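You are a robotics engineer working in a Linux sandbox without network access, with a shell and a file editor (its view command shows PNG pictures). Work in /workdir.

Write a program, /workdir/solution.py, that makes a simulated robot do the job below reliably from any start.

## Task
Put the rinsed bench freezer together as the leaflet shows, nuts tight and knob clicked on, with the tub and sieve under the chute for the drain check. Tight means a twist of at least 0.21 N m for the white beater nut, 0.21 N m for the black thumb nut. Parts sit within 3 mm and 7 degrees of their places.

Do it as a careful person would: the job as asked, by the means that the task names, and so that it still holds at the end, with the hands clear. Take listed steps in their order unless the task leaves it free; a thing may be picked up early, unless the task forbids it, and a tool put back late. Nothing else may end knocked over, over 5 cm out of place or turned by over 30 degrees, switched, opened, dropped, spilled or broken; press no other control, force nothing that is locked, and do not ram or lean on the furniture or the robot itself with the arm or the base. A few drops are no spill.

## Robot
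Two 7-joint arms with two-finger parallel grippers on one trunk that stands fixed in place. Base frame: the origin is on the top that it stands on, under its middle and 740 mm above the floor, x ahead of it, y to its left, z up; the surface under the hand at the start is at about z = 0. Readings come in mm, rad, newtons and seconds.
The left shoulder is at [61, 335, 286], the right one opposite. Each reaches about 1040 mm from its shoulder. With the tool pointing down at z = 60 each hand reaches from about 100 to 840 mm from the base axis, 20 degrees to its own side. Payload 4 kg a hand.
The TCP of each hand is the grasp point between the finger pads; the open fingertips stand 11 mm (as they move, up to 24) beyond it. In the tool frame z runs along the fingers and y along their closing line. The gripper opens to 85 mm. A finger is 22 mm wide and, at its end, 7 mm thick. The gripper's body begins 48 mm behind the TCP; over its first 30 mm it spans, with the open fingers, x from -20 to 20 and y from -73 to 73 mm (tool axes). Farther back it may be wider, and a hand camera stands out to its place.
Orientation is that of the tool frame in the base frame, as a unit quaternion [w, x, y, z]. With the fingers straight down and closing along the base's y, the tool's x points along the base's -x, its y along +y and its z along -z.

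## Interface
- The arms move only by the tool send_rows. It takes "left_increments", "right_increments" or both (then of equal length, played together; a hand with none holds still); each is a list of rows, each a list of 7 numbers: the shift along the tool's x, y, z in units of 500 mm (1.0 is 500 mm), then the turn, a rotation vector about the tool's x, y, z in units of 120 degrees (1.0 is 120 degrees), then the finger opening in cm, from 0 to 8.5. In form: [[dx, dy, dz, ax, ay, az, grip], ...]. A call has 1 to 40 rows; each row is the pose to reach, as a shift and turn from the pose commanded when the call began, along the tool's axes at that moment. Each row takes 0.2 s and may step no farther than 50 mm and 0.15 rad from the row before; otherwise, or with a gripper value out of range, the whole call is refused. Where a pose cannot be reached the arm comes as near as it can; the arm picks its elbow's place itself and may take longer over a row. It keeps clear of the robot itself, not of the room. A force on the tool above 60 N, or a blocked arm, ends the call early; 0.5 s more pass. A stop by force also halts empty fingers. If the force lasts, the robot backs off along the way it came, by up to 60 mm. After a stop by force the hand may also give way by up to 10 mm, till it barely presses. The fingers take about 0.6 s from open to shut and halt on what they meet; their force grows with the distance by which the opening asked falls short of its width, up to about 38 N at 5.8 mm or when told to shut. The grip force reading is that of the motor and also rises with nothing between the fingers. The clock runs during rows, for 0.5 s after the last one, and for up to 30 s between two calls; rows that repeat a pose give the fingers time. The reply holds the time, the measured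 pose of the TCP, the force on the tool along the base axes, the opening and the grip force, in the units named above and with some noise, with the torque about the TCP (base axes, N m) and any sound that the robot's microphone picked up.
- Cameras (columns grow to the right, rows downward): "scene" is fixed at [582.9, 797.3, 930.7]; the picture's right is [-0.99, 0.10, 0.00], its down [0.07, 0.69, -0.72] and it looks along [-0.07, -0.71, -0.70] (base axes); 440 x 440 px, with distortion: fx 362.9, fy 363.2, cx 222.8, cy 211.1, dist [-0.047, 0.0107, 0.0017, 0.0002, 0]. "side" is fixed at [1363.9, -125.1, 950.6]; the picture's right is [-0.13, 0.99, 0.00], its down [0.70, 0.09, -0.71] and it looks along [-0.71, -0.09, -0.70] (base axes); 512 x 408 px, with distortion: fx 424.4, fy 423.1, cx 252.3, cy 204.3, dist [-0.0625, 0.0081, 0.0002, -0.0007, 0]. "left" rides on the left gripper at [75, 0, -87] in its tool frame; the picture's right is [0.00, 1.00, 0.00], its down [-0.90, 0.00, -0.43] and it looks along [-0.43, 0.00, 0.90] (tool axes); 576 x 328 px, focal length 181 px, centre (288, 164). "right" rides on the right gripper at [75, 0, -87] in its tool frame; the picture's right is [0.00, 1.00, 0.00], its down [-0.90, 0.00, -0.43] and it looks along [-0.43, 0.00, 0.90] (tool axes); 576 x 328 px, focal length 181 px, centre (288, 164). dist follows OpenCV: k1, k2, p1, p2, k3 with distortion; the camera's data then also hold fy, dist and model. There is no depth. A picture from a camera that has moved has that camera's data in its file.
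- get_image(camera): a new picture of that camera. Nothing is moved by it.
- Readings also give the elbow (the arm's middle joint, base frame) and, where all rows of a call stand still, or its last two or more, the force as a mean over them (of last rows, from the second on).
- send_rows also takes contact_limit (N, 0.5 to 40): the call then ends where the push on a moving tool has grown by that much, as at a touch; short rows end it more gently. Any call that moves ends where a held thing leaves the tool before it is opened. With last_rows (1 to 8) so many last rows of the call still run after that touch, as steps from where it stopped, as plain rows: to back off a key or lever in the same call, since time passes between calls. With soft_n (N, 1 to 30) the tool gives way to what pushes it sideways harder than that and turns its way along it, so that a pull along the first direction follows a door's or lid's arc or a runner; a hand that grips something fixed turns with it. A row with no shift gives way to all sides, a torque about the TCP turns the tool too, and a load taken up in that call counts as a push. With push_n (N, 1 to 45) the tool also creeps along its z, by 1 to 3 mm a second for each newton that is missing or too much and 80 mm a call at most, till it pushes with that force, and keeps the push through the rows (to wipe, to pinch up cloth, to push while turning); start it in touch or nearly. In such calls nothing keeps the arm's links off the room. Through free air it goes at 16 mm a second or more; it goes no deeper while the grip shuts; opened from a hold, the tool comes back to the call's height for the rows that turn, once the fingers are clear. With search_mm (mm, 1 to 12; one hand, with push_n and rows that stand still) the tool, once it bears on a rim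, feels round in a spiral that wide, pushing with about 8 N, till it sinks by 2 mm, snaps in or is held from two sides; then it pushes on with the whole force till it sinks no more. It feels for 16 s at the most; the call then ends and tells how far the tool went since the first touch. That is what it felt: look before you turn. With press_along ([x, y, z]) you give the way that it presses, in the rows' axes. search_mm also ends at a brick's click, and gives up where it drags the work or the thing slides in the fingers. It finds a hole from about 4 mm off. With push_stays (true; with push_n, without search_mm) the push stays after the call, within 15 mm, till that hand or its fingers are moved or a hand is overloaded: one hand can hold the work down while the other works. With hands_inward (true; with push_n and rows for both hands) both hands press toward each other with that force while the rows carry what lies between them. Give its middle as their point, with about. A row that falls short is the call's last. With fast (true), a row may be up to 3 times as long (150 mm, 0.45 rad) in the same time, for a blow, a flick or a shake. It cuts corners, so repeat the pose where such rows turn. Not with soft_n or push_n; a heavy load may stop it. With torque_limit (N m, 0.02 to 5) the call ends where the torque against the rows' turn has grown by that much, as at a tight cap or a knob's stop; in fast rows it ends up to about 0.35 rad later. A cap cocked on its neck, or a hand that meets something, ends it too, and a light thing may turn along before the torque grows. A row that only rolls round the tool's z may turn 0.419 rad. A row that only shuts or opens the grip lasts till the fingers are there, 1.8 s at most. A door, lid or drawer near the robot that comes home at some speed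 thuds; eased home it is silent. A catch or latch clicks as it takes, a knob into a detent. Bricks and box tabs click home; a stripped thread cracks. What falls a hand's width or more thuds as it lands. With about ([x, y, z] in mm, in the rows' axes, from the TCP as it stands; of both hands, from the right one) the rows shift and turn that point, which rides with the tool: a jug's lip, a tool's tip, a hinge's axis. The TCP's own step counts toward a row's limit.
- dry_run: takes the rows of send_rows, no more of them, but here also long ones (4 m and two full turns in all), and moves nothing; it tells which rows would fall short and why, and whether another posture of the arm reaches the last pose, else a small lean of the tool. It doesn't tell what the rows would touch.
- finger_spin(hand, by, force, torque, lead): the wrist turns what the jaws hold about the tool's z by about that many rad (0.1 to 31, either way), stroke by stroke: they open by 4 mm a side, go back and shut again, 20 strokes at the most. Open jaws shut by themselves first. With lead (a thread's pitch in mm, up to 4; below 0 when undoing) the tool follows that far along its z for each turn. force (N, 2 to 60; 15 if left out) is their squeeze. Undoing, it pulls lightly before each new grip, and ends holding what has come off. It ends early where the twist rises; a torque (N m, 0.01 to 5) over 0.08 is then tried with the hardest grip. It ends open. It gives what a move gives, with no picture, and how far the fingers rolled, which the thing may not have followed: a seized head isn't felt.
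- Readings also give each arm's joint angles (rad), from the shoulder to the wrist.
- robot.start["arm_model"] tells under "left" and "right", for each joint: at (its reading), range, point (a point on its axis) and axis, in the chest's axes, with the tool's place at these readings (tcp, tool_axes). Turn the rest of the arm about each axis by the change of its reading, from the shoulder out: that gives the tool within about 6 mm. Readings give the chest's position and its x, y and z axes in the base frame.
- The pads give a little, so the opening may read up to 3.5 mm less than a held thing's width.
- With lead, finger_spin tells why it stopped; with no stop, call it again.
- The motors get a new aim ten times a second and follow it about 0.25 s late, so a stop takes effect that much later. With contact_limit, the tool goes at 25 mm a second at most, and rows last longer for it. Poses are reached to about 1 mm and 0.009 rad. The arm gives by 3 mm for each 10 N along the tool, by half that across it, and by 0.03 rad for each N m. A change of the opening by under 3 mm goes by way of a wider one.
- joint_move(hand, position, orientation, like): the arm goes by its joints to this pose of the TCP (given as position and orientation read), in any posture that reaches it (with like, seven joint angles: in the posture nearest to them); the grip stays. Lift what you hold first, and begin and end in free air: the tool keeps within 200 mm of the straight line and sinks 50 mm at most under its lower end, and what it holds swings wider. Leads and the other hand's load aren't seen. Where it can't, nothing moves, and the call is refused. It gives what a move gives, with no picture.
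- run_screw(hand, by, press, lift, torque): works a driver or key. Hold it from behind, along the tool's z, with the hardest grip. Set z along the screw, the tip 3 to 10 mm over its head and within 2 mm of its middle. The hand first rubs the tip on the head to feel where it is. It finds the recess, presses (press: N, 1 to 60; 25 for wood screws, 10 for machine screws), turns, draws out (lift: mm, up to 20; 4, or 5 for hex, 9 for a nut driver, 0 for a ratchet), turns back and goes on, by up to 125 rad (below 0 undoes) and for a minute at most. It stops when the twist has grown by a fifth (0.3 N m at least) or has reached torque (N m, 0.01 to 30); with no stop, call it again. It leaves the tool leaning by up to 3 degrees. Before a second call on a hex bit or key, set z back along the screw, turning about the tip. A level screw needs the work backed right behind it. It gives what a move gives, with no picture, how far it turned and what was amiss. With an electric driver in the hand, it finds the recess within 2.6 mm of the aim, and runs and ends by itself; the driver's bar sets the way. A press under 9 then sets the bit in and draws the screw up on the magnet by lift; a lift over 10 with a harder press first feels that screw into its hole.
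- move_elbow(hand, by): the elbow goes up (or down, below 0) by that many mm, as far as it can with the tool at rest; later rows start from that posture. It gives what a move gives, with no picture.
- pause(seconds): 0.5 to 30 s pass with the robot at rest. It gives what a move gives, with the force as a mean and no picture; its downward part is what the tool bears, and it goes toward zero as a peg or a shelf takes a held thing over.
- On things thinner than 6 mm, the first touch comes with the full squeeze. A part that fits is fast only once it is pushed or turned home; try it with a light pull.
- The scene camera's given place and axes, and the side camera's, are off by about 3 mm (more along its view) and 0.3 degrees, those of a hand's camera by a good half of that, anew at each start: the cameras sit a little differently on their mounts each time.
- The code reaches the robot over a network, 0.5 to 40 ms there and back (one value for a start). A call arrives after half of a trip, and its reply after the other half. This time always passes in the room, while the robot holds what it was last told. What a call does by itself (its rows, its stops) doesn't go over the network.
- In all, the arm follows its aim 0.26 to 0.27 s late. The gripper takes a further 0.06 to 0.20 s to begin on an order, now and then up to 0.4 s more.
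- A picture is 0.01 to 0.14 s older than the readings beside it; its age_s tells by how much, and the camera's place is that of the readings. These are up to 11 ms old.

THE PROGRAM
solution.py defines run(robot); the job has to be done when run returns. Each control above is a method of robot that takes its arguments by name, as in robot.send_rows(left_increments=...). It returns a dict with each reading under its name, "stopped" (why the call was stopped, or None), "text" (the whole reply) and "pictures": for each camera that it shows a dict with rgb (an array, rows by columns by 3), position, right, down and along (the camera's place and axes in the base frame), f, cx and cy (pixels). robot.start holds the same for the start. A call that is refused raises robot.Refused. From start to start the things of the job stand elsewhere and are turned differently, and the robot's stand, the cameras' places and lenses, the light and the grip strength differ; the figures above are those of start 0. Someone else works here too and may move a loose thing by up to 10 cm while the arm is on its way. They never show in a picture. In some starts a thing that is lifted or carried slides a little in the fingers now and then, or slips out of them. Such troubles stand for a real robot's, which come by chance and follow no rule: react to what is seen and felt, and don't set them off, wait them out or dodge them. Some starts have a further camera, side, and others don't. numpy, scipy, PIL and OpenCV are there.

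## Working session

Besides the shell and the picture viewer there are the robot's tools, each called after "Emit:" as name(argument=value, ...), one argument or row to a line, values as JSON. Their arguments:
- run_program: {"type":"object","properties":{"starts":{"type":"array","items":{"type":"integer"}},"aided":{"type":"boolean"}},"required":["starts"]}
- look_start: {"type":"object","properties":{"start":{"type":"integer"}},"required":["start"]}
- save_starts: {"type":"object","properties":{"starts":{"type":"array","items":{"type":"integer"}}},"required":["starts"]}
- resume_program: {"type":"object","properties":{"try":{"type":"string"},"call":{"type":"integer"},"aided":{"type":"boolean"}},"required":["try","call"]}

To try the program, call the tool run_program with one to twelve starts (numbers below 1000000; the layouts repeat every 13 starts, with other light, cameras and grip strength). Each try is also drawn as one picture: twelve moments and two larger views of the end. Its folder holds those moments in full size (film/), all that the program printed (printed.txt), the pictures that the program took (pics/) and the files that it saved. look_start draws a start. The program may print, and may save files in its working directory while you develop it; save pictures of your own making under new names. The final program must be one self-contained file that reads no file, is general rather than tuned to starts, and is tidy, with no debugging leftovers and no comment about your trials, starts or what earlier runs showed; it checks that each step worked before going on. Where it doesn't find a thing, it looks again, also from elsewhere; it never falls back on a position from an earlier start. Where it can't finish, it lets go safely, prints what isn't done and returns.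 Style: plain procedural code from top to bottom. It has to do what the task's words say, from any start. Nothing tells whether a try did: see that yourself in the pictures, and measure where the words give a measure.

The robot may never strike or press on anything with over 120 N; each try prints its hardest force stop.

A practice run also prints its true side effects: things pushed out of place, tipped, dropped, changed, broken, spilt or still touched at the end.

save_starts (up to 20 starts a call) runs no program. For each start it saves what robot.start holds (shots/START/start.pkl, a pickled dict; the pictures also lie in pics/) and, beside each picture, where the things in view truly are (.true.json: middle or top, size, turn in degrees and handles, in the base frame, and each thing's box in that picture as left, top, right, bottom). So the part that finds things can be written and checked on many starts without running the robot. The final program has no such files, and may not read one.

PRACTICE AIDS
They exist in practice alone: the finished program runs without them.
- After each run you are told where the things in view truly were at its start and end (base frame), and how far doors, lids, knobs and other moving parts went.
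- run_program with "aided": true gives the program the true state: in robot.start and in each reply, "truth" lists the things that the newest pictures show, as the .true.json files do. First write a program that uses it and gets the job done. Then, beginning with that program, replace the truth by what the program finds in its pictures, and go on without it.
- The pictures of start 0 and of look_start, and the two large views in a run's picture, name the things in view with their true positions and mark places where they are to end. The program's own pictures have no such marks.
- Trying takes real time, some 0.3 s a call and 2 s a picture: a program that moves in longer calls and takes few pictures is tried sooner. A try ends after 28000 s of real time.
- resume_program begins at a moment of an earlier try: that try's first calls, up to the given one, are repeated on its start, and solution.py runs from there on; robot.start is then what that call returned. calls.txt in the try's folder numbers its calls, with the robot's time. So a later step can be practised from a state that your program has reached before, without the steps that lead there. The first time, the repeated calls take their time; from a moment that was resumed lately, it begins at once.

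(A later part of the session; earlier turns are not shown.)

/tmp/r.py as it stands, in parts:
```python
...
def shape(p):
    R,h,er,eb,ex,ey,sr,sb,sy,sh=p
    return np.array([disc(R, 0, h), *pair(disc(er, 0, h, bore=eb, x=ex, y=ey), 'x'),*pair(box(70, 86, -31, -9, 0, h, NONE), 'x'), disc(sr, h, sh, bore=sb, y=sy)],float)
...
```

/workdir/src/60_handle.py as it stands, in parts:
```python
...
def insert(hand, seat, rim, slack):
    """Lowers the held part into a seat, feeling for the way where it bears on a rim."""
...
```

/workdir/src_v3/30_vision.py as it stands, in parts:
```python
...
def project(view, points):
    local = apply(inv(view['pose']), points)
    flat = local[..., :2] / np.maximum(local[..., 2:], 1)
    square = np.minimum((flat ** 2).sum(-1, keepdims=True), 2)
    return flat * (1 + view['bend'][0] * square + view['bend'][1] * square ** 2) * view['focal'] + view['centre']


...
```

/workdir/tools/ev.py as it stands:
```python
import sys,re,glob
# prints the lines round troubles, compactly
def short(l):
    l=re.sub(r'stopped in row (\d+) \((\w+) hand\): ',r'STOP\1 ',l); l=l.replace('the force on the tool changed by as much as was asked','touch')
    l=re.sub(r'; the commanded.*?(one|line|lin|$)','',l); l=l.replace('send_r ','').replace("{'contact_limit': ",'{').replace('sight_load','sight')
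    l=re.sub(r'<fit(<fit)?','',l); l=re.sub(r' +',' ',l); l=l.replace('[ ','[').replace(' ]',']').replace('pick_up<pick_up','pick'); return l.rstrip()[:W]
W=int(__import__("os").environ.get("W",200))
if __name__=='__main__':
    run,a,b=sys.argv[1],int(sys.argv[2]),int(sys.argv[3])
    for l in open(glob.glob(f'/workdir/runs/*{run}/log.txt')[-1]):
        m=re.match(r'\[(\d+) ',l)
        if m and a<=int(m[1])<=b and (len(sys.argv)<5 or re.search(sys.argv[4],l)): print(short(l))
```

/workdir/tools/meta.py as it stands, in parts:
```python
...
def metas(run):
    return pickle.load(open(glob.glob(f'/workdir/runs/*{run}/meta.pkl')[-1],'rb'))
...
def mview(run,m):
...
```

```bash
cd /workdir; grep -n "does not get to" runs/027_start39/log.txt | cut -c1-100; n=$(grep -m1 "does not get to" runs/027_start39/log.txt | sed 's/^\[\([0-9]*\).*/\1/'); W=330 python3 tools/ev.py 027_start39 $((n-9)) $((n+12)); grep -h "does not get to\|blocked" runs/02[4-7]*/printed.txt | cut -c1-120 | sort | uniq -c | sort -rn | head -20
```

```text
148:[169 301s] PRINT Trying again: the right hand does not get to [ 815. -212.  119.]
150:[170 302s] PRINT Also: the right hand does not get to [ 817. -204.  119.]
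[160 282s] FIT pan settle<review [0.5 -0.3 -0. -0. -0. 0.] 0.59 TRUE-est [0.4 0.8 0.] tilt 0 yaw -0
[160 282s] FIT lid settle<review [0.1 -1.6 -0. 0. 0. -0.5] 0.77 TRUE-est [0.6 0.7 0.8] tilt 0 yaw -0
[160 282s] FIT white nut settle<review [-0.2 -0.5 -0. -0. 0. 0.] 0.78 TRUE-est [-0.9 0.6 0.] tilt 0
[160 282s] PICK scraper 2 right lean 10 rolls -48 4 open 34 21 [792.6 -235.8 8.] -> [750.2 -282.7 0.]
[161 290s] . travel<look_closely<locate r [787.1 -232.4 149.9] w 34.3 F [-0.1 1.1 -0.2]
[162 291s] . arrive<look_closely<locate r {6} [787.5 -233. 120.8] w 34.3 F [-0.1 -0.2 0.5]
[164 292s] FIT rack settle<locate<pick_up [1.5 -0. 0. 0. 0. 0.2] 0.95
[164 292s] FIT scraper 2 settle<locate<pick_up [-1.7 -0. -0. -0. 0. -0.] 0.63 TRUE-est [0.6 -0.2 -0.3] tilt 0 yaw 0
[165 293s] . travel<pick r [792.3 -236.5 147.9] w 34.3 F [0.9 -1.3 -0.3]
[166 297s] . arrive<pick r {6} [793.9 -236.4 84.3] w 34.3 F [0. 1.1 -0.5]
[167 298s] . set_fingers<pick r [793.6 -236.5 84.] w 12.0 F [0.1 0. 0.1]
[168 299s] . arrive<pick r {12} [793.5 -237.4 119.2] w 12.0 F [0.2 -0.2 -1.1] load [238.7 -326.9 43.2] t0
[169 301s] . arrive<carry<set_down r {6} [811.7 -215.7 119.] w 12.0 F [0. -0.4 -0.7] load [266.8 -324.5 43.] t0 right hand out of reach, approached as far as the arm can: row 1 (row 1: joint 4 at its end (1 is at the shoulder); short by 5.0 mm and 0.0 rad)
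[169 301s] PRINT Trying again: the right hand does not get to [815. -212. 119.]
[170 302s] . arrive<carry<insert r {6} [812.8 -209.5 117.9] w 12.0 F [0.5 -0.1 -0.1] load [272.4 -321. 41.9] t0 right hand out of reach, approached as far as the arm can: row 1 (row 1: joint 4 at its end (1 is at the shoulder); short by 8.0 mm and 0.0 rad)
[170 302s] PRINT Also: the right hand does not get to [817. -204. 119.]
[171 303s] . arrive<carry<set_down r {6} [814.2 -210.8 118.6] w 12.0 F [0.2 -0.5 -0.6] load [272.6 -323. 42.6] t1
[172 306s] . carry<set_down<recover r [751.9 -283.1 88.1] w 12.0 F [-0.2 -0.3 0.4] load [177. -329.9 12.1] t0
[173 307s] . arrive<carry<set_down r {6} [753. -281.1 90.] w 12.0 F [-0.3 0. 0.2] load [179.2 -329.4 14.] t0
[174 309s] . set_down<recover r {4} [751.7 -281.2 76.1] w 12.0 F [-0.2 -0.3 0.2] load [178.2 -328.4 0.1] t0 STOP10 touch
[175 311s] . set_fingers<let_go<set_down r [751.7 -281.3 76.] w 17.8 F [-0.3 -0.8 -0.2]
[176 312s] . rise<let_go<set_down r {10} [751.5 -281.2 96.8] w 17.8 F [0.5 0. 0.1]
[176 312s] PICK scraper 1 right lean 15 rolls 130 -54 open 34 18 [792.3 -236.4 8.] -> [426.8 -207.3 101.5]
[177 318s] . travel<look_closely<locate r [842.6 -273.9 141.3] w 33.7 F [0.5 0.2 0.7]
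[178 319s] . arrive<look_closely<locate r {6} [840.8 -275.3 139.9] w 33.7 F [0.3 -0.3 -0.6]
[180 320s] FIT rack settle<locate<pick_up [1.8 -0.7 0. -0. -0. 0.] 0.96
[180 320s] FIT scraper 1 settle<locate<pick_up [-2.9 -1.6 -0. 0. -0. -0.] 0.5 TRUE-est [44.8 -30.3 -0.3] tilt 0 yaw 0
[181 322s] . travel<pick r [788.8 -239.6 148.1] w 33.7 F [0.3 0.4 -0.3]
     80 Trying again: the left hand does not get to [390. 590. 340.]
      4 Trying again: the right hand was stopped on its way: stopped in row 4 (right hand): the arm was blocked (upper arm on so
      3 Trying again: the right hand does not get to [  22. -179.  134.]
      2 Also: the left hand does not get to [191. 124. 517.]
      1 Trying again: the scraper 2 was stopped on its way: stopped in row 39 (right hand): the arm was blocked (upper arm on so
      1 Trying again: the right hand was stopped on its way: stopped in row 3 (right hand): the arm was blocked (upper arm on so
      1 Trying again: the right hand was stopped on its way: stopped in row 14 (right hand): the arm was blocked (upper arm on s
      1 Trying again: the right hand does not get to [ 815. -212.  119.]
      1 Trying again: the right hand does not get to [ 390. -590.  340.]
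      1 Trying again: the right hand does not get to [  54. -193.   94.]
      1 Trying again: the left hand does not get to [197. 338.  71.]
      1 Trying again: the left hand does not get to [178. 317.  85.]
      1 Trying again: the left hand does not get to [153. 326.  97.]
      1 Trying again: the left hand does not get to [ 355. -323.  197.]
      1 Trying again: the left hand does not get to [ 323. -248.  264.]
      1 Trying again: the left hand does not get to [ 29. 203.  71.]
      1 Trying again: the left hand does not get to [ 20. 206.  72.]
      1 Trying again: the left hand does not get to [ 16. 207.  72.]
      1 Trying again: the left hand does not get to [ 109. -127.   47.]
      1 Trying again: the left hand does not get to [ 103. -120.   47.]
```

```bash
cd /workdir; for r in 35 37; do echo == $r; grep -n "blocked" runs/027_start$r/log.txt | cut -c1-250 | head -4; done; grep -h FREEZER runs/027*/log.txt | cut -c1-80
```

```text
== 35
185:[200 366s]    . carry<set_down<shift r send_r  [ 401.7 -551.3   92.2] w 25.0 F [0.  0.1 0.4] load [  48.  -283.2   30.3] t2 stopped in row 39 (right hand): the arm was blocked (upper arm on something outside); the commanded pose is now the measur
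186:[200 366s] PRINT Trying again: the scraper 2 was stopped on its way: stopped in row 39 (right hand): the arm was blocked (upper arm on something outside); the commanded pose is now the measured one
== 37
354:[377 710s]    . travel<look_closely<locate r send_r  [ 489.1 -795.8   82.6] w 47.3 F [ 0.  -0.2  0.3]  stopped in row 14 (right hand): the arm was blocked (upper arm on something outside); the commanded pose is now the measured one the right uppe
355:[377 710s] PRINT Trying again: the right hand was stopped on its way: stopped in row 14 (right hand): the arm was blocked (upper arm on something outside); the commanded pose is now the measured one
359:[380 715s]    . travel<look_closely<locate r send_r  [ 486.  -796.6  118.6] w 47.3 F [-0.8 -0.2  0.4]  stopped in row 3 (right hand): the arm was blocked (upper arm on something outside); the commanded pose is now the measured one the right upper
360:[380 715s] PRINT Trying again: the right hand was stopped on its way: stopped in row 3 (right hand): the arm was blocked (upper arm on something outside); the commanded pose is now the measured one
[59 92s] FREEZER [ 355.8 -250.5    0.     0.     0.    -0. ] [ 355.1 -250.    -0
[59 95s] FREEZER [ 356.2 -250.    -0.     0.    -0.     0. ] [ 355.3 -249.8   -0
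[59 95s] FREEZER [ 354.7 -250.5   -0.     0.    -0.    -0. ] [ 355.6 -249.8   -0
[59 91s] FREEZER [ 355.4 -249.3   -0.     0.    -0.    -0. ] [ 355.  -250.    -0
[59 96s] FREEZER [ 354.2 -249.4   -0.    -0.    -0.     0. ] [ 355.1 -249.9   -0
[59 92s] FREEZER [ 355.3 -249.     0.     0.     0.    -0.1] [ 355.3 -250.1    0
[56 93s] FREEZER [ 392.7 -173.1    0.    -0.     0.    44.8] [ 392.5 -173.7    0
[59 94s] FREEZER [ 355.8 -250.1    0.     0.     0.     0. ] [ 354.8 -249.6    0
[59 93s] FREEZER [ 355.7 -249.6    0.     0.     0.    -0. ] [ 355.  -249.8    0
[59 93s] FREEZER [ 355.4 -250.4    0.     0.     0.    -0.1] [ 354.7 -249.7    0
[56 93s] FREEZER [ 356.7 -137.2    0.     0.    -0.    44.9] [ 357.5 -138.     0
[59 94s] FREEZER [ 355.2 -249.1    0.     0.     0.    -0.1] [ 355.  -250.3    0
```

```bash
cd /workdir; W=420 python3 tools/ev.py 027_start35 192 204; W=420 python3 tools/ev.py 027_start37 370 381; grep -h "PICK" runs/027*/log.txt | awk '$0 ~ /lean (34|42|50|48|35)/' | cut -c1-170
```

```text
[192 349s] . arrive<look_closely<locate r {6} [401.3 -526. 94.6] w 46.8 F [-0.2 0.6 -0.5]
[194 350s] FIT scraper 2 settle<locate<pick_up [0.2 0.3 -0. 0. 0. -0.2] 0.62 TRUE-est [-0. 0.2 -0.4] tilt 87 yaw 0
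[195 351s] . travel<pick r [342.1 -544.2 53.1] w 46.8 F [-0.7 0. 0.2]
[196 353s] . arrive<pick r {6} [341.2 -544.4 25.9] w 46.8 F [-0.6 0.2 -0.4]
[197 354s] . set_fingers<pick r [341.2 -544.5 26.1] w 25.0 F [-0.2 0. 0.1]
[198 356s] . arrive<pick r {12} [340.1 -545.1 40.8] w 25.0 F [0.3 -0.3 -0.1] load [42.8 -276.1 18.4] t87
[199 357s] . arrive<carry<set_down r {6} [348.6 -546.5 40.6] w 25.0 F [-0.2 0.6 0.5] load [51.3 -277.5 18.2] t87
[200 366s] . carry<set_down<shift r [401.7 -551.3 92.2] w 25.0 F [0. 0.1 0.4] load [48. -283.2 30.3] t2 STOP39 the arm was blocked (upper arm on something outside) the right upper arm leant on something, up to 53 N / hardest press of base, trunk or arm so far: 64 N / stops so far: 1
[200 366s] PRINT Trying again: the scraper 2 was stopped on its way: STOP39 the arm was blocked (upper arm on something outside)
[201 367s] . arrive<carry<set_down r {6} [404.4 -551.7 92.4] w 25.0 F [-0.2 0.4 -0.2] load [50.6 -283.9 30.4] t2 the right upper arm leant on something, up to 24 N / hardest press of base, trunk or arm so far: 64 N / stops so far: 1
[202 375s] . carry<set_down<recover r [349.2 -542.7 40.3] w 25.0 F [-0.5 -1. 0.] load [51.9 -273.8 17.9] t87 the right upper arm leant on something, up to 23 N / hardest press of base, trunk or arm so far: 64 N / stops so far: 1
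[203 376s] . arrive<carry<set_down r {6} [341.4 -544.4 38.1] w 25.0 F [-0.2 0.8 0.] load [44.1 -275.4 15.7] t87 hardest press of base, trunk or arm so far: 64 N / stops so far: 1
[204 378s] . set_down<recover r {4} [341. -545.4 26.3] w 25.0 F [-0.6 0.2 1.1] load [43.6 -276.5 3.6] t87 STOP9 touch hardest press of base, trunk or arm so far: 64 N / stops so far: 1
[370 696s] . arrive<pick r {12} [525.1 -675.9 31.9] w 66.0 F [0.5 0.4 -1.4] load [166.1 -393.3 15.2] t87
[371 697s] . arrive<carry<set_down r {6} [516.3 -676.4 40.4] w 66.0 F [-1.3 0.2 0.] load [157.3 -393.9 23.6] t87
[372 700s] . carry<set_down<shift r [515. -772.6 35.8] w 66.0 F [-0.4 0.6 0.2] load [182. -497.6 18.9] t87
[373 701s] . arrive<carry<set_down r {6} [516.7 -773.1 32.5] w 66.0 F [0.2 0.7 0.2] load [183.9 -498.1 15.9] t87
[374 703s] . set_down<shift r {4} [517. -772.7 20.5] w 66.0 F [0.3 -0.4 0.4] load [184.2 -497.7 3.9] t87 STOP8 touch
[375 704s] . set_fingers<let_go<set_down r [517.6 -772.3 20.3] w 73.1 F [0.7 0.4 0.7]
[376 706s] . rise<let_go<set_down r {10} [517.7 -773.1 41.] w 73.1 F [-0.7 1.1 1.]
[376 706s] PICK scraper 2 right lean 45 rolls 107 -44 open 46.6 33.6 [538.6 -747. 3.7] -> [344.2 -809.4 0.]
[377 710s] . travel<look_closely<locate r [489.1 -795.8 82.6] w 47.3 F [0. -0.2 0.3] STOP14 the arm was blocked (upper arm on something outside) the right upper arm leant on something, up to 57 N / hardest press of base, trunk or arm so far: 64 N / stops so far: 1
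[377 710s] PRINT Trying again: the right hand was stopped on its way: STOP14 the arm was blocked (upper arm on something outside)
[378 711s] . set_fingers<recover r [489.1 -796.3 84.5] w 55.3 F [0.3 0.1 0.7] the right upper arm leant on something, up to 27 N / hardest press of base, trunk or arm so far: 64 N / stops so far: 1
[379 713s] . recover r {10} [488.9 -795.4 112.2] w 55.3 F [-0.3 -0.4 -1.] the right upper arm leant on something, up to 25 N / hardest press of base, trunk or arm so far: 64 N / stops so far: 1
[379 713s] PICK scraper 2 right lean 45 rolls 107 -44 open 46.6 33.6 [538.6 -747. 3.7] -> [344.2 -809.4 0.]
[380 715s] . travel<look_closely<locate r [486. -796.6 118.6] w 47.3 F [-0.8 -0.2 0.4] STOP3 the arm was blocked (upper arm on something outside) the right upper arm leant on something, up to 42 N / hardest press of base, trunk or arm so far: 64 N / stops so far: 2
[380 715s] PRINT Trying again: the right hand was stopped on its way: STOP3 the arm was blocked (upper arm on something outside)
[381 716s] . set_fingers<recover r [486.4 -797.3 120.5] w 55.4 F [-0.5 0.5 -0.2] the right upper arm leant on something, up to 24 N / hardest press of base, trunk or arm so far: 64 N / stops so far: 2
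[117 212s] PICK seal right lean 48 rolls 128 -13 open 45.5 32.5 [ 502.9 -350.2   12.5] -> [ 335.8 -440.5    0. ]
[681 1251s] PICK gate right lean 48 rolls 112 6 open 34 21 [ 607.9 -341.9   20.5] -> [ 365.8 -580.1    0. ]
[702 1288s] PICK gate right lean 48 rolls 103 -14 open 34 21 [ 591.7 -362.    20.5] -> [ 395.8 -590.1    0. ]
[732 1303s] PICK black nut 2 right lean 48 rolls 39 -109 open 49.6 36.6 [414.9 -58.7  13.6] -> [475.7   0.4   0. ]
```

```bash
cd /workdir; sed -n 198,203p runs/027_start35/calls.txt | cut -c1-300; ls runs/027_start35/film runs/027_start37/film; grep -h "PICK" runs/027*/log.txt | grep -E "lean (3[3-9]|4[0-9]|5[0-9])" | cut -c1-130; grep -h PICK runs/027_start35/log.txt | head -8
```

```text
198 355.6 s send_rows
199 356.6 s send_rows
200 365.6 s send_rows
201 366.6 s send_rows
202 374.8 s send_rows
203 375.7 s send_rows
runs/027_start35/film:
00_0s.png
01_41s.png
02_72s.png
03_139s.png
04_194s.png
05_241s.png
06_348s.png
07_434s.png
08_594s.png
09_838s.png
10_933s.png
11_1086s.png

runs/027_start37/film:
00_0s.png
01_45s.png
02_85s.png
03_156s.png
04_228s.png
05_328s.png
06_455s.png
07_636s.png
08_890s.png
09_1068s.png
10_1248s.png
11_1400s.png
[117 212s] PICK seal right lean 48 rolls 128 -13 open 45.5 32.5 [ 502.9 -350.2   12.5] -> [ 335.8 -440.5    0. ]
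[190 335s] PICK scraper 2 right lean 53 rolls -95 143 open 46.6 33.6 [ 398.4 -526.2    3.7] -> [ 434.7 -560.5    0. ]
[215 391s] PICK scraper 2 right lean 53 rolls -95 143 open 46.6 33.6 [ 398.3 -526.9    3.7] -> [ 434.7 -560.5    0. ]
[233 419s] PICK scraper 2 right lean 45 rolls -89 -125 open 46.6 33.6 [ 479.8 -539.4    3.7] -> [ 544.7 -480.5    0. ]
[290 534s] PICK white nut right lean 40 rolls -40 -5 open 38.4 36.4 [ 480.9 -337.7   -0. ] -> [ 514.7 -390.5    0. ]
[376 706s] PICK scraper 2 right lean 45 rolls 107 -44 open 46.6 33.6 [ 538.6 -747.     3.7] -> [ 344.2 -809.4    0. ]
[379 713s] PICK scraper 2 right lean 45 rolls 107 -44 open 46.6 33.6 [ 538.6 -747.     3.7] -> [ 344.2 -809.4    0. ]
[382 718s] PICK scraper 2 right lean 45 rolls 107 -44 open 46.6 33.6 [ 538.6 -747.     3.7] -> [ 344.2 -809.4    0. ]
[385 723s] PICK scraper 2 right lean 45 rolls 107 -44 open 46.6 33.6 [ 538.6 -747.     3.7] -> [ 344.2 -809.4    0. ]
[388 728s] PICK scraper 2 right lean 45 rolls 107 -44 open 46.6 33.6 [ 538.6 -747.     3.7] -> [ 344.2 -809.4    0. ]
[391 734s] PICK scraper 2 right lean 45 rolls 107 -44 open 46.6 33.6 [ 538.6 -747.     3.7] -> [ 344.2 -809.4    0. ]
[567 1042s] PICK gate right lean 54 rolls -19 -133 open 63 50 [ 535.6 -382.     3. ] -> [ 464.2 -659.4    0. ]
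[596 1091s] PICK gate right lean 46 rolls -6 -130 open 63 50 [ 385.3 -551.5    3. ] -> [ 434.2 -659.4    0. ]
[215 368s] PICK scraper 1 right lean 53 rolls 5 139 open 46.6 33.6 [ 356.9 -499.     3.7] -> [ 455.8 -520.1    0. ]
[262 468s] PICK scraper 1 right lean 53 rolls 5 139 open 46.6 33.6 [ 356.5 -498.5    3.7] -> [ 455.8 -520.1    0. ]
[309 567s] PICK scraper 1 right lean 53 rolls 5 139 open 46.6 33.6 [ 356.7 -499.2    3.7] -> [ 455.8 -520.1    0. ]
[359 671s] PICK scraper 1 right lean 53 rolls 4 139 open 46.6 33.6 [ 357.5 -498.4    3.7] -> [ 455.8 -520.1    0. ]
[681 1251s] PICK gate right lean 48 rolls 112 6 open 34 21 [ 607.9 -341.9   20.5] -> [ 365.8 -580.1    0. ]
[702 1288s] PICK gate right lean 48 rolls 103 -14 open 34 21 [ 591.7 -362.    20.5] -> [ 395.8 -590.1    0. ]
[118 210s] PICK seal right lean 56 rolls -58 -135 open 45.5 32.5 [ 436.6 -364.5   12.5] -> [ 575.7 -389.6    0. ]
[382 746s] PICK scraper 2 right lean 45 rolls -12 -122 open 46.6 33.6 [ 330.8 -569.3    3.7] -> [ 465.7 -519.6    0. ]
[410 792s] PICK scraper 2 right lean 45 rolls -18 120 open 46.6 33.6 [ 389.9 -528.3    3.7] -> [ 455.7 -609.6    0. ]
[439 839s] PICK scraper 2 right lean 45 rolls -12 121 open 46.6 33.6 [ 329.1 -560.7    3.7] -> [ 475.7 -649.6    0. ]
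[732 1303s] PICK black nut 2 right lean 48 rolls 39 -109 open 49.6 36.6 [414.9 -58.7  13.6] -> [475.7   0.4   0. ]
[206 369s] PICK scraper 1 right lean 45 rolls -40 136 open 46.6 33.6 [ 480.6 -291.2    3.7] -> [ 596.7 -317.2    0. ]
[480 886s] PICK guard left lean 40 rolls 0 19 open 33.5 20.5 [143.1 377.1  -0. ] -> [266.7 302.8   0. ]
[196 365s] PICK scraper 1 right lean 45 rolls 124 -19 open 46.6 33.6 [ 526.8 -567.3    3.7] -> [ 445.2 -569.1    0. ]
[256 468s] PICK scraper 2 right lean 53 rolls -83 -140 open 46.6 33.6 [ 387.1 -506.4    3.7] -> [ 405.2 -569.1    0. ]
[63 135s] PICK gasket right lean 0 rolls -2 -1 open 30 17 [ 322.3 -477.6    0. ] -> [ 354.7 -250.5  168. ]
[96 180s] PICK seal right lean 0 rolls -88 0 open 45.5 32.5 [ 550.7 -348.5    0. ] -> [ 354.7 -250.5   95. ]
[118 217s] PICK beater right lean 0 rolls -17 75 open 48.8 35.8 [ 498.7 -461.1   -0. ] -> [ 354.7 -250.5   98. ]
[142 256s] PICK scraper 1 right lean 0 rolls -59 83 open 34 18 [ 548.8 -700.7    8. ] -> [ 354.7 -298.8  101.5]
[165 300s] PICK scraper 2 right lean 0 rolls -64 -113 open 34 18 [ 555.  -646.5    8. ] -> [ 354.7 -202.2  101.5]
[190 335s] PICK scraper 2 right lean 53 rolls -95 143 open 46.6 33.6 [ 398.4 -526.2    3.7] -> [ 434.7 -560.5    0. ]
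[215 391s] PICK scraper 2 right lean 53 rolls -95 143 open 46.6 33.6 [ 398.3 -526.9    3.7] -> [ 434.7 -560.5    0. ]
[233 419s] PICK scraper 2 right lean 45 rolls -89 -125 open 46.6 33.6 [ 479.8 -539.4    3.7] -> [ 544.7 -480.5    0. ]
```

```bash
cd /workdir; cp -r src src_v4; cat tools/sub.py; cat tools/fd.py; W=250 python3 tools/ev.py 027_start35 272 292 'TRUTH|FOUND|DROP|PRINT|PICK|FIT'; W=250 python3 tools/ev.py 027_start42 255 290 'TRUTH|FOUND|DROP|PRINT|PICK'; ls runs/027_start35/pics | sed -n 1,200p | tr '\n' ' ' | cut -c1-1500
```

```text
def sub(f,a,b,n=1):
    f='/workdir/src/'+f if '/' not in f else f
    s=open(f).read(); assert s.count(a)>=1,(f,a); open(f,'w').write(s.replace(a,b) if n==0 else s.replace(a,b,n))
import sys,re; sys.path.insert(0,'/workdir/tools')
from lr import *
import lib
rec={}
_fl=lib.find_landed
def fl(*a):
    r=_fl(*a); rec['l']=r; return r
lib.find_landed=fl
def case(run,n):
    load_state(run,n+2); held.clear()
    L=open(f'/workdir/runs/{run}/log.txt').read().split('\n'); i=next(k for k,l in enumerate(L) if l.startswith(f'[{n} ') and 'DROP' in l)
    name=re.search(r'DROP (.*?) row',L[i])[1]
    ms=[m for m in metas(run) if m['n']>n and 'look_round' in m['who']][:3]
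    places.clear(); places.update(ms[-1]['places']); places.pop(name,None)
    near=np.mean([m['view']['pose'][:3,3] for m in ms],0)
    F=np.array(re.search(r'load \[(.*?)\]',L[i+2])[1].split(),float); near=apply(freezer['right'],F)
    return name,[mview(run,m) for m in ms],near,ms
if __name__=='__main__':
  for a in sys.argv[1:]:
    run,n=a.split('@'); run=run if 'start' in run else '026_start'+run; n=int(n)
    try: name,views,near,ms=case(run,n)
    except Exception as e: print(a,'skip',repr(e)[:60]); continue
    rec.clear(); t=time.time(); P=find(name,views,near,300,True); t=time.time()-t
    T=[x for m in ms for x in m['truth'] or [] if NAMES.get(x['name'])==kind_of(name)]
    def err(P):
        c=apply(P,[34.5*(name=='sieve'),0,shape_of(name)[:,7].max()/2]); x=min(T,key=lambda x:norm(c-x['centre']),default=None)
        return f"t{tilt_of(P):.0f}"+(f"/{x['tilt']} err {(x['centre']-c).round(1)} z{x['centre'][2]}" if x else f' at {c.round()}')
    s=f"{a} {name} {t:.0f}s "+('None' if P is None else err(P))
    if 'l' in rec: s+=f" | landed q{rec['l'][1]:.2f} "+('USED' if P is rec['l'][0] else err(rec['l'][0]))
    if P is not None:
        places[name]=P; t=time.time(); p=plan_onward(name,P); k='on'
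        if p is None: p=plan_aside(name); k='aside'
        s+=f" | {k} {p and round(p['cost'],1)} {time.time()-t:.0f}s"
    print(s,flush=True)
[273 509s] FIT white nut settle<locate<pick_up [0.3 0. 0. 0. 0. -0.] 0.71 TRUE-est [-0.2 0.4 -0.] tilt 0
[278 518s] DROP white nut row 12 of 28 [546.7 -373.4 72.9] in freezer [192. -123. 72.9]
[279 522s] PRINT Trying again: the white nut has slipped out of the fingers
[290 534s] FOUND white nut [480.9 -337.7 -0. 0. 0. -0.] TRUE-est [1.1 -0.3 3.] tilt 52
[290 534s] TRUTH white nut [([482.0, -338.0, 12.0], 52, -21.0)]
[290 534s] PICK white nut right lean 40 rolls -40 -5 open 38.4 36.4 [480.9 -337.7 -0.] -> [514.7 -390.5 0.]
[259 467s] DROP white nut row 23 of 28 [387.4 -280. 192.] in freezer [32. -29.5 192.]
[260 473s] PRINT Trying again: the white nut has slipped out of the fingers
[271 483s] FOUND white nut [349.8 59.7 13.7 70.4 -67.5 -67.5] TRUE-est [33.2 -337.3 93.3] tilt 52
[271 483s] TRUTH white nut [([374.0, -278.0, 107.0], 52, 56.0)]
[271 483s] PICK white nut right lean 90 rolls 34 -3 open 40.0 27.0 [349.8 59.7 13.7] -> [402. 73.5 13.7]
[275 512s] PRINT Trying again: the white nut is not where it was
[287 529s] FOUND white nut [629.3 90.9 13.7 84.8 -35.5 -35.5] TRUE-est [-248.9 -362.6 93.3] tilt 52
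[287 529s] TRUTH white nut [([374.0, -278.0, 107.0], 52, 56.0)]
[287 529s] PRINT STUCK no grip gets the white nut out from where it lies
000_left.json 000_left.png 000_right.json 000_right.png 000_scene.json 000_scene.png 000_side.json 000_side.png 004_right.json 004_right.png 008_left.json 008_left.png 012_right.json 012_right.png 015_right.json 015_right.png 019_right.json 019_right.png 022_right.json 022_right.png 026_right.json 026_right.png 030_right.json 030_right.png 033_right.json 033_right.png 037_right.json 037_right.png 041_right.json 041_right.png 044_right.json 044_right.png 048_left.json 048_left.png 051_left.json 051_left.png 056_left.json 056_left.png 065_left.json 065_left.png 069_left.json 069_left.png 073_left.json 073_left.png 078_right.json 078_right.png 083_right.json 083_right.png 092_right.json 092_right.png 113_right.json 113_right.png 116_right.json 116_right.png 121_right.json 121_right.png 138_right.json 138_right.png 142_right.json 142_right.png 146_right.json 146_right.png 155_right.json 155_right.png 165_right.json 165_right.png 169_right.json 169_right.png 173_right.json 173_right.png 191_right.json 191_right.png 194_right.json 194_right.png 199_right.json 199_right.png 211_right.json 211_right.png 218_right.json 218_right.png 221_right.json 221_right.png 226_right.json 226_right.png 243_right.json 243_right.png 246_right.json 246_right.png 249_right.json 249_right.png 253_right.json 253_right.png 262_right.json 262_right.png 265_right.json 265_right.png 268_right.json 268_right.png 273_right.json 273_right.png 287_right.json 287_right.png 304_right.json 304_right.png 307_right.
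```

```bash
cd /workdir; W=250 python3 tools/ev.py 027_start35 290 312 | cut -c1-170; cat > /tmp/c.py <<'E'
import sys; sys.path.insert(0,'/workdir/tools')
from lr import *
run='027_start35'
ims=[]
for m in metas(run):
    if 279<m['n']<300:
        v=mview(run,m); p=project(v,np.array([[482,-338,12.]]))[0].round().astype(int)
        im=np.pad(v['image'],((40,40),(40,40),(0,0)))[p[1]:p[1]+80,p[0]:p[0]+80]
        if im.shape[:2]==(80,80): ims.append(cv2.resize(im,None,fx=4,fy=4,interpolation=cv2.INTER_CUBIC))
cv2.imwrite('/workdir/view/m.png',np.hstack(ims)[...,::-1].clip(0,255))
E
OMP_NUM_THREADS=1 python3 /tmp/c.py; cat tools/lr.py | head -30
```

```text
[290 534s] FOUND white nut [480.9 -337.7 -0. 0. 0. -0.] TRUE-est [1.1 -0.3 3.] tilt 52
[290 534s] TRUTH white nut [([482.0, -338.0, 12.0], 52, -21.0)]
[290 534s] STOCK [('white nut', [481, -338, 0, 0])]
[290 534s] PICK white nut right lean 40 rolls -40 -5 open 38.4 36.4 [480.9 -337.7 -0.] -> [514.7 -390.5 0.]
[291 551s] . travel<look_closely<locate r [507.4 -374. 125.5] w 38.0 F [0.1 0. -0.3] hardest press of base, trunk or arm so far: 64 N / stops so far: 1
[292 553s] . arrive<look_closely<locate r {6} [504.3 -378.8 74.3] w 38.0 F [0.5 -0.1 -0.1] hardest press of base, trunk or arm so far: 64 N / stops so far: 1
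[294 554s] FIT white nut settle<locate<pick_up [-2.5 6.3 0. 0. 0. -0.] 0.36 TRUE-est [3.6 -6.6 3.] tilt 52
[295 556s] . travel<pick r [484.7 -344.7 208.] w 38.0 F [-0.4 0.1 -0.1] hardest press of base, trunk or arm so far: 64 N / stops so far: 1
[296 561s] . arrive<pick r {6} [484.7 -344.1 112.8] w 38.0 F [0.8 0.1 0.2] STOP3 touch hardest press of base, trunk or arm so far: 64 N / stops so far: 1
[297 562s] . arrive<pick r {6} [484.8 -344. 112.1] w 38.0 F [1. -0.4 0.1] STOP1 touch hardest press of base, trunk or arm so far: 64 N / stops so far: 1
[297 562s] PRINT Trying again: the fingers met something on their way to the white nut
[298 563s] . set_fingers<recover r [485.7 -343.5 111.7] w 46.0 F [3.4 0.4 -0.3] hardest press of base, trunk or arm so far: 64 N / stops so far: 1
[299 565s] . recover r {10} [485.1 -345.9 141.3] w 46.0 F [3.1 -0.7 -2.3] hardest press of base, trunk or arm so far: 64 N / stops so far: 1
[300 568s] . travel<look_round<seek r [507.9 -331.6 270.2] w 46.0 F [-0.5 -0.5 0.4] hardest press of base, trunk or arm so far: 64 N / stops so far: 1
[303 570s] . travel<look_round<seek r [373.3 -264.5 272.1] w 46.0 F [-0.1 0.1 0.] hardest press of base, trunk or arm so far: 64 N / stops so far: 1
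[306 573s] . travel<look_round<seek r [375.4 -398.6 268.5] w 46.0 F [0.2 -0.6 -0.1] hardest press of base, trunk or arm so far: 64 N / stops so far: 1
[308 574s] FOUND white nut [480.4 -337.8 -0. 0. 0. 0.] TRUE-est [1.6 -0.2 3.] tilt 52
[308 574s] TRUTH white nut [([482.0, -338.0, 12.0], 52, -21.0)]
[308 574s] STOCK [('white nut', [480, -338, 0, 0])]
[308 574s] PRINT STUCK no grip gets the white nut out from where it lies
[309 583s] . set_fingers<recover r [375.5 -398.1 268.6] w 54.1 F [-0.2 0.5 0.2] hardest press of base, trunk or arm so far: 64 N / stops so far: 1
[310 585s] . recover<run r {10} [376.9 -397.2 298.5] w 54.1 F [0.6 -0.8 -0.6] hardest press of base, trunk or arm so far: 64 N / stops so far: 1
[311 586s] . travel<review r [317.9 -453.2 327.4] w 54.1 F [0.3 -1.4 -1.1] hardest press of base, trunk or arm so far: 64 N / stops so far: 1
import sys; sys.path.insert(0,'/workdir/tools')
from meta import *
import lib
# draws the low routes of a whole job, planned offline
def load_state(run,first=True):
    d=glob.glob(f'/workdir/runs/*{run}')[-1]; n=int(d.split('start')[1])
    job.update(pickle.load(open(f'/workdir/shots/{n%13}/start.pkl','rb')))
    f=sorted(glob.glob(d+'/state_*.pkl'),key=lambda f:int(f.split('_')[-1][:-4]))[0] if first is True else f'{d}/state_{first}.pkl'
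    s=pickle.load(open(f,'rb')); doubts[:]=s.pop('doubts',[])
    for k,v in s.items():
        if k!='job': getattr(lib,k).clear()
        getattr(lib,k).update(v)
    job['table']=cv2.convexHull(np.float32(job['bare'][:,:2]))
if __name__=='__main__':
    load_state(sys.argv[1]); ims=[]
    for name in PARTS:
        for o in lying_on(name): places[o]=plan_aside(o)['end']
        p=plan_fitting(name,places[name])
        if p is None: places[name]=plan_aside(name)['end']; p=plan_fitting(name,places[name])
        h=p['hand']; start=places.pop(name); held.clear(); held[h]=name,inv(p['grip']); job[h+'_width']=p['across']
        aims[h]=raised(p['start']@p['grip'],14+21*in_slot(name,start))
        goal=p['end']@at(0,-22*(name=='chute'),SEATS[kind_of(name)][1]+7)@p['grip']
        t=time.time(); R=low_route(h,goal); t=time.time()-t
        rows=rows_along(R[0],R[1:],48); L=np.array([(r@held[h][1])[:3,3] for r in rows]); B=body_points(h)
        fine=rows_along(R[0],R[1:],5)
        print(f"{name:12s} {t:.1f}s rows {len(rows)} in {gap(aims[h],R[0])[0]:.0f} out {gap(goal,R[-1])[0]:.0f} clear {min(clearance(apply(r,B),obstacles()) for r in fine):.0f} strain {max(strain(h,wrist_of(r)) for r in rows):.0f} z",L[::3,2].round().astype(int).tolist())
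        corner=places['freezer'][:2,3]-[400,560]; g=relief(corner,(100,140)); im=np.dstack([np.uint8(np.where(g>0,90+g.clip(0,250)*.6,30))]*3); im=cv2.resize(im,None,fx=2.3,fy=2.3,interpolation=cv2.INTER_NEAREST)
        for q in L: cv2.circle(im,tuple(((q[:2]-corner)[::-1]/8*2.3+1).astype(int).tolist()),2,(int(min(255,q[2]*1.3)),int(255-min(255,q[2]*1.3)),0),-1)
        cv2.putText(im,name,(4,14),0,0.5,(255,255,0)); ims.append(im)
        places[name]=p['end']; fitted[name]=p[ WARN:0@0.584] global loadsave.cpp:1063 imwrite_ Unsupported depth image for selected encoder is fallbacked to CV_8U.
```

View /workdir/view/m.png

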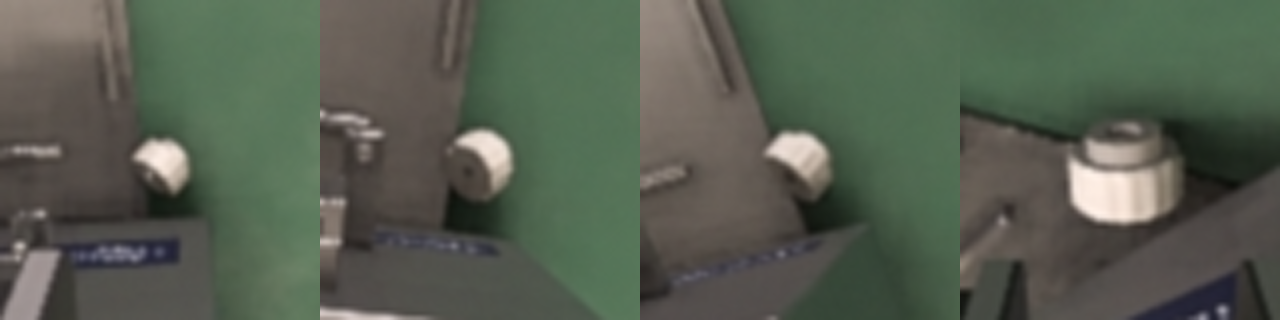

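```bash
cd /workdir; W=170 python3 tools/ev.py 027_start41 236 330 'FOUND|PRINT|FIT scraper|closely<locate r .6' | head -24;  W=170 python3 tools/ev.py 027_start41 106 135 'FOUND|PRINT|FIT|PICK|closely<locate r .6|TRUTH' | head -14; W=170 python3 tools/ev.py 027_start37 88 125 'FOUND|PRINT|FIT|PICK|TRUTH|set_fin' | head -24
```

```text
[237 457s] PRINT Trying again: the scraper 1 has slipped out of the fingers
[248 469s] FOUND scraper 1 [400. -545.1 3.7 -74. -54.8 57.8] TRUE-est [-0.2 0.5 -0.4] tilt 87 yaw -1
[248 469s] FOUND seal None
[252 487s] FIT scraper 1 settle<locate<pick_up [2. -0.1 0. 0. 0. 1.8] 0.29 TRUE-est [-2.2 0.6 -0.4] tilt 87 yaw -3
[252 487s] PRINT Trying again: the scraper 1 is not where it was
[263 499s] FOUND scraper 1 [399.9 -545.9 3.7 -74.3 -54.2 57.2] TRUE-est [-0.3 0.8 -0.4] tilt 87 yaw -0
[263 499s] FOUND seal None
[267 521s] FIT scraper 1 settle<locate<pick_up [2.6 0. 0. 0. -0. -2.4] 0.3 TRUE-est [-2.8 0.8 -0.4] tilt 87 yaw 2
[267 521s] PRINT Trying again: the scraper 1 is not where it was
[278 533s] FOUND scraper 1 [399.9 -546. 3.7 -74.3 -54.1 57.] TRUE-est [-0.3 0.8 -0.4] tilt 87 yaw -0
[278 533s] FOUND seal None
[282 553s] FIT scraper 1 settle<locate<pick_up [1.5 -1.2 0. 0. -0. 1.] 0.3 TRUE-est [-1.8 2. -0.4] tilt 87 yaw -1
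[282 553s] PRINT Trying again: the scraper 1 is not where it was
[293 566s] FOUND scraper 1 [400. -546. 3.7 -74.3 -54.2 57.1] TRUE-est [-0.4 0.8 -0.4] tilt 87 yaw -0
[293 566s] FOUND seal None
[297 586s] FIT scraper 1 settle<locate<pick_up [1.7 0.2 0. 0. 0. 2.5] 0.32 TRUE-est [-2.1 0.6 -0.4] tilt 87 yaw -3
[297 586s] PRINT Trying again: the scraper 1 is not where it was
[299 588s] PRINT STUCK the scraper 1 could not be fitted
[313 603s] FOUND scraper 1 [337.6 -525. 3.7 -58.2 79.4 -83.7] TRUE-est [-1.2 0. -0.4] tilt 87 yaw -0
[313 603s] FOUND seal None
[317 622s] FIT scraper 2 settle<locate<pick_up [-1.9 1.1 0. 0. 0. -0.] 0.67 TRUE-est [-0.7 0.1 -0.3] tilt 0 yaw 0
[324 644s] PRINT Trying again: the scraper 2 has slipped out of the fingers
[107 200s] PRINT Trying again: the seal has slipped out of the fingers
[118 210s] FOUND seal [436.6 -364.5 12.5 90. 0.2 0.2] TRUE-est [-65.7 102.5 88.5] tilt 0
[118 210s] TRUTH seal [([371.0, -268.0, 101.0], 0, 101.0)]
[118 210s] PICK seal right lean 56 rolls -58 -135 open 45.5 32.5 [436.6 -364.5 12.5] -> [575.7 -389.6 0.]
[122 222s] FIT seal settle<locate<pick_up [2.7 -2.3 -0. 0. -0. -7.1] 0.12 TRUE-est [-68.4 104.8 88.5] tilt 0
[122 222s] PRINT Trying again: the seal is not where it was
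[133 235s] FOUND seal None
[133 235s] TRUTH seal [([371.0, -268.0, 101.0], 0, 101.0)]
[89 180s] PRINT Trying again: the gasket has slipped out of the fingers
[90 181s] . set_fingers<recover r [322. -323.5 219.8] w 30.6 F [-0.2 0.3 0.1]
[100 190s] FOUND gasket [321.2 -251.6 173.9 0.3 -4.4 -0.1] TRUE-est [1.2 -0.3 0.1] tilt 4
[100 190s] TRUTH gasket [([322.0, -252.0, 179.0], 4, 135.0)]
[100 190s] PICK gasket left lean 0 rolls -14 -4 open 30 17 [321.2 -251.6 173.9] -> [355.1 -249.9 168.]
[104 206s] FIT gasket settle<locate<pick_up [0.8 -0.5 0. 0. 0. 0.] 0.76 TRUE-est [0.4 0.2 0.1] tilt 4
[107 210s] . set_fingers<pick l [389.5 -233.4 209.] w 7.9 F [0.5 -0.6 0.]
[112 215s] FIT gasket sight<carry<insert [-1.5 -0.4 0.3 0. 0. 0.5] 0.63 TRUE-est [-0.8 1.3 -0.2] tilt 0
[112 215s] FIT gasket sight<carry<insert [-2. -0.4 1.2 -0.4 0.3 0.1] 0.66 TRUE-est [-0.8 1.3 -0.2] tilt 0
[112 215s] FIT gasket sight<carry<insert [-1.5 -0.1 -1.2 -0.5 8.9 0.] 0.46 TRUE-est [0.2 -0.4 -0.3] tilt 0
[112 215s] FIT gasket sight<carry<insert [-2.1 0.5 7.4 0.5 -5.9 0.1] 0.42 TRUE-est [-1.8 3. -0.5] tilt 0
[117 222s] . set_fingers<let_go<install l [418.6 -214.7 200.3] w 16.6 F [0. -0.1 -0.2]
```

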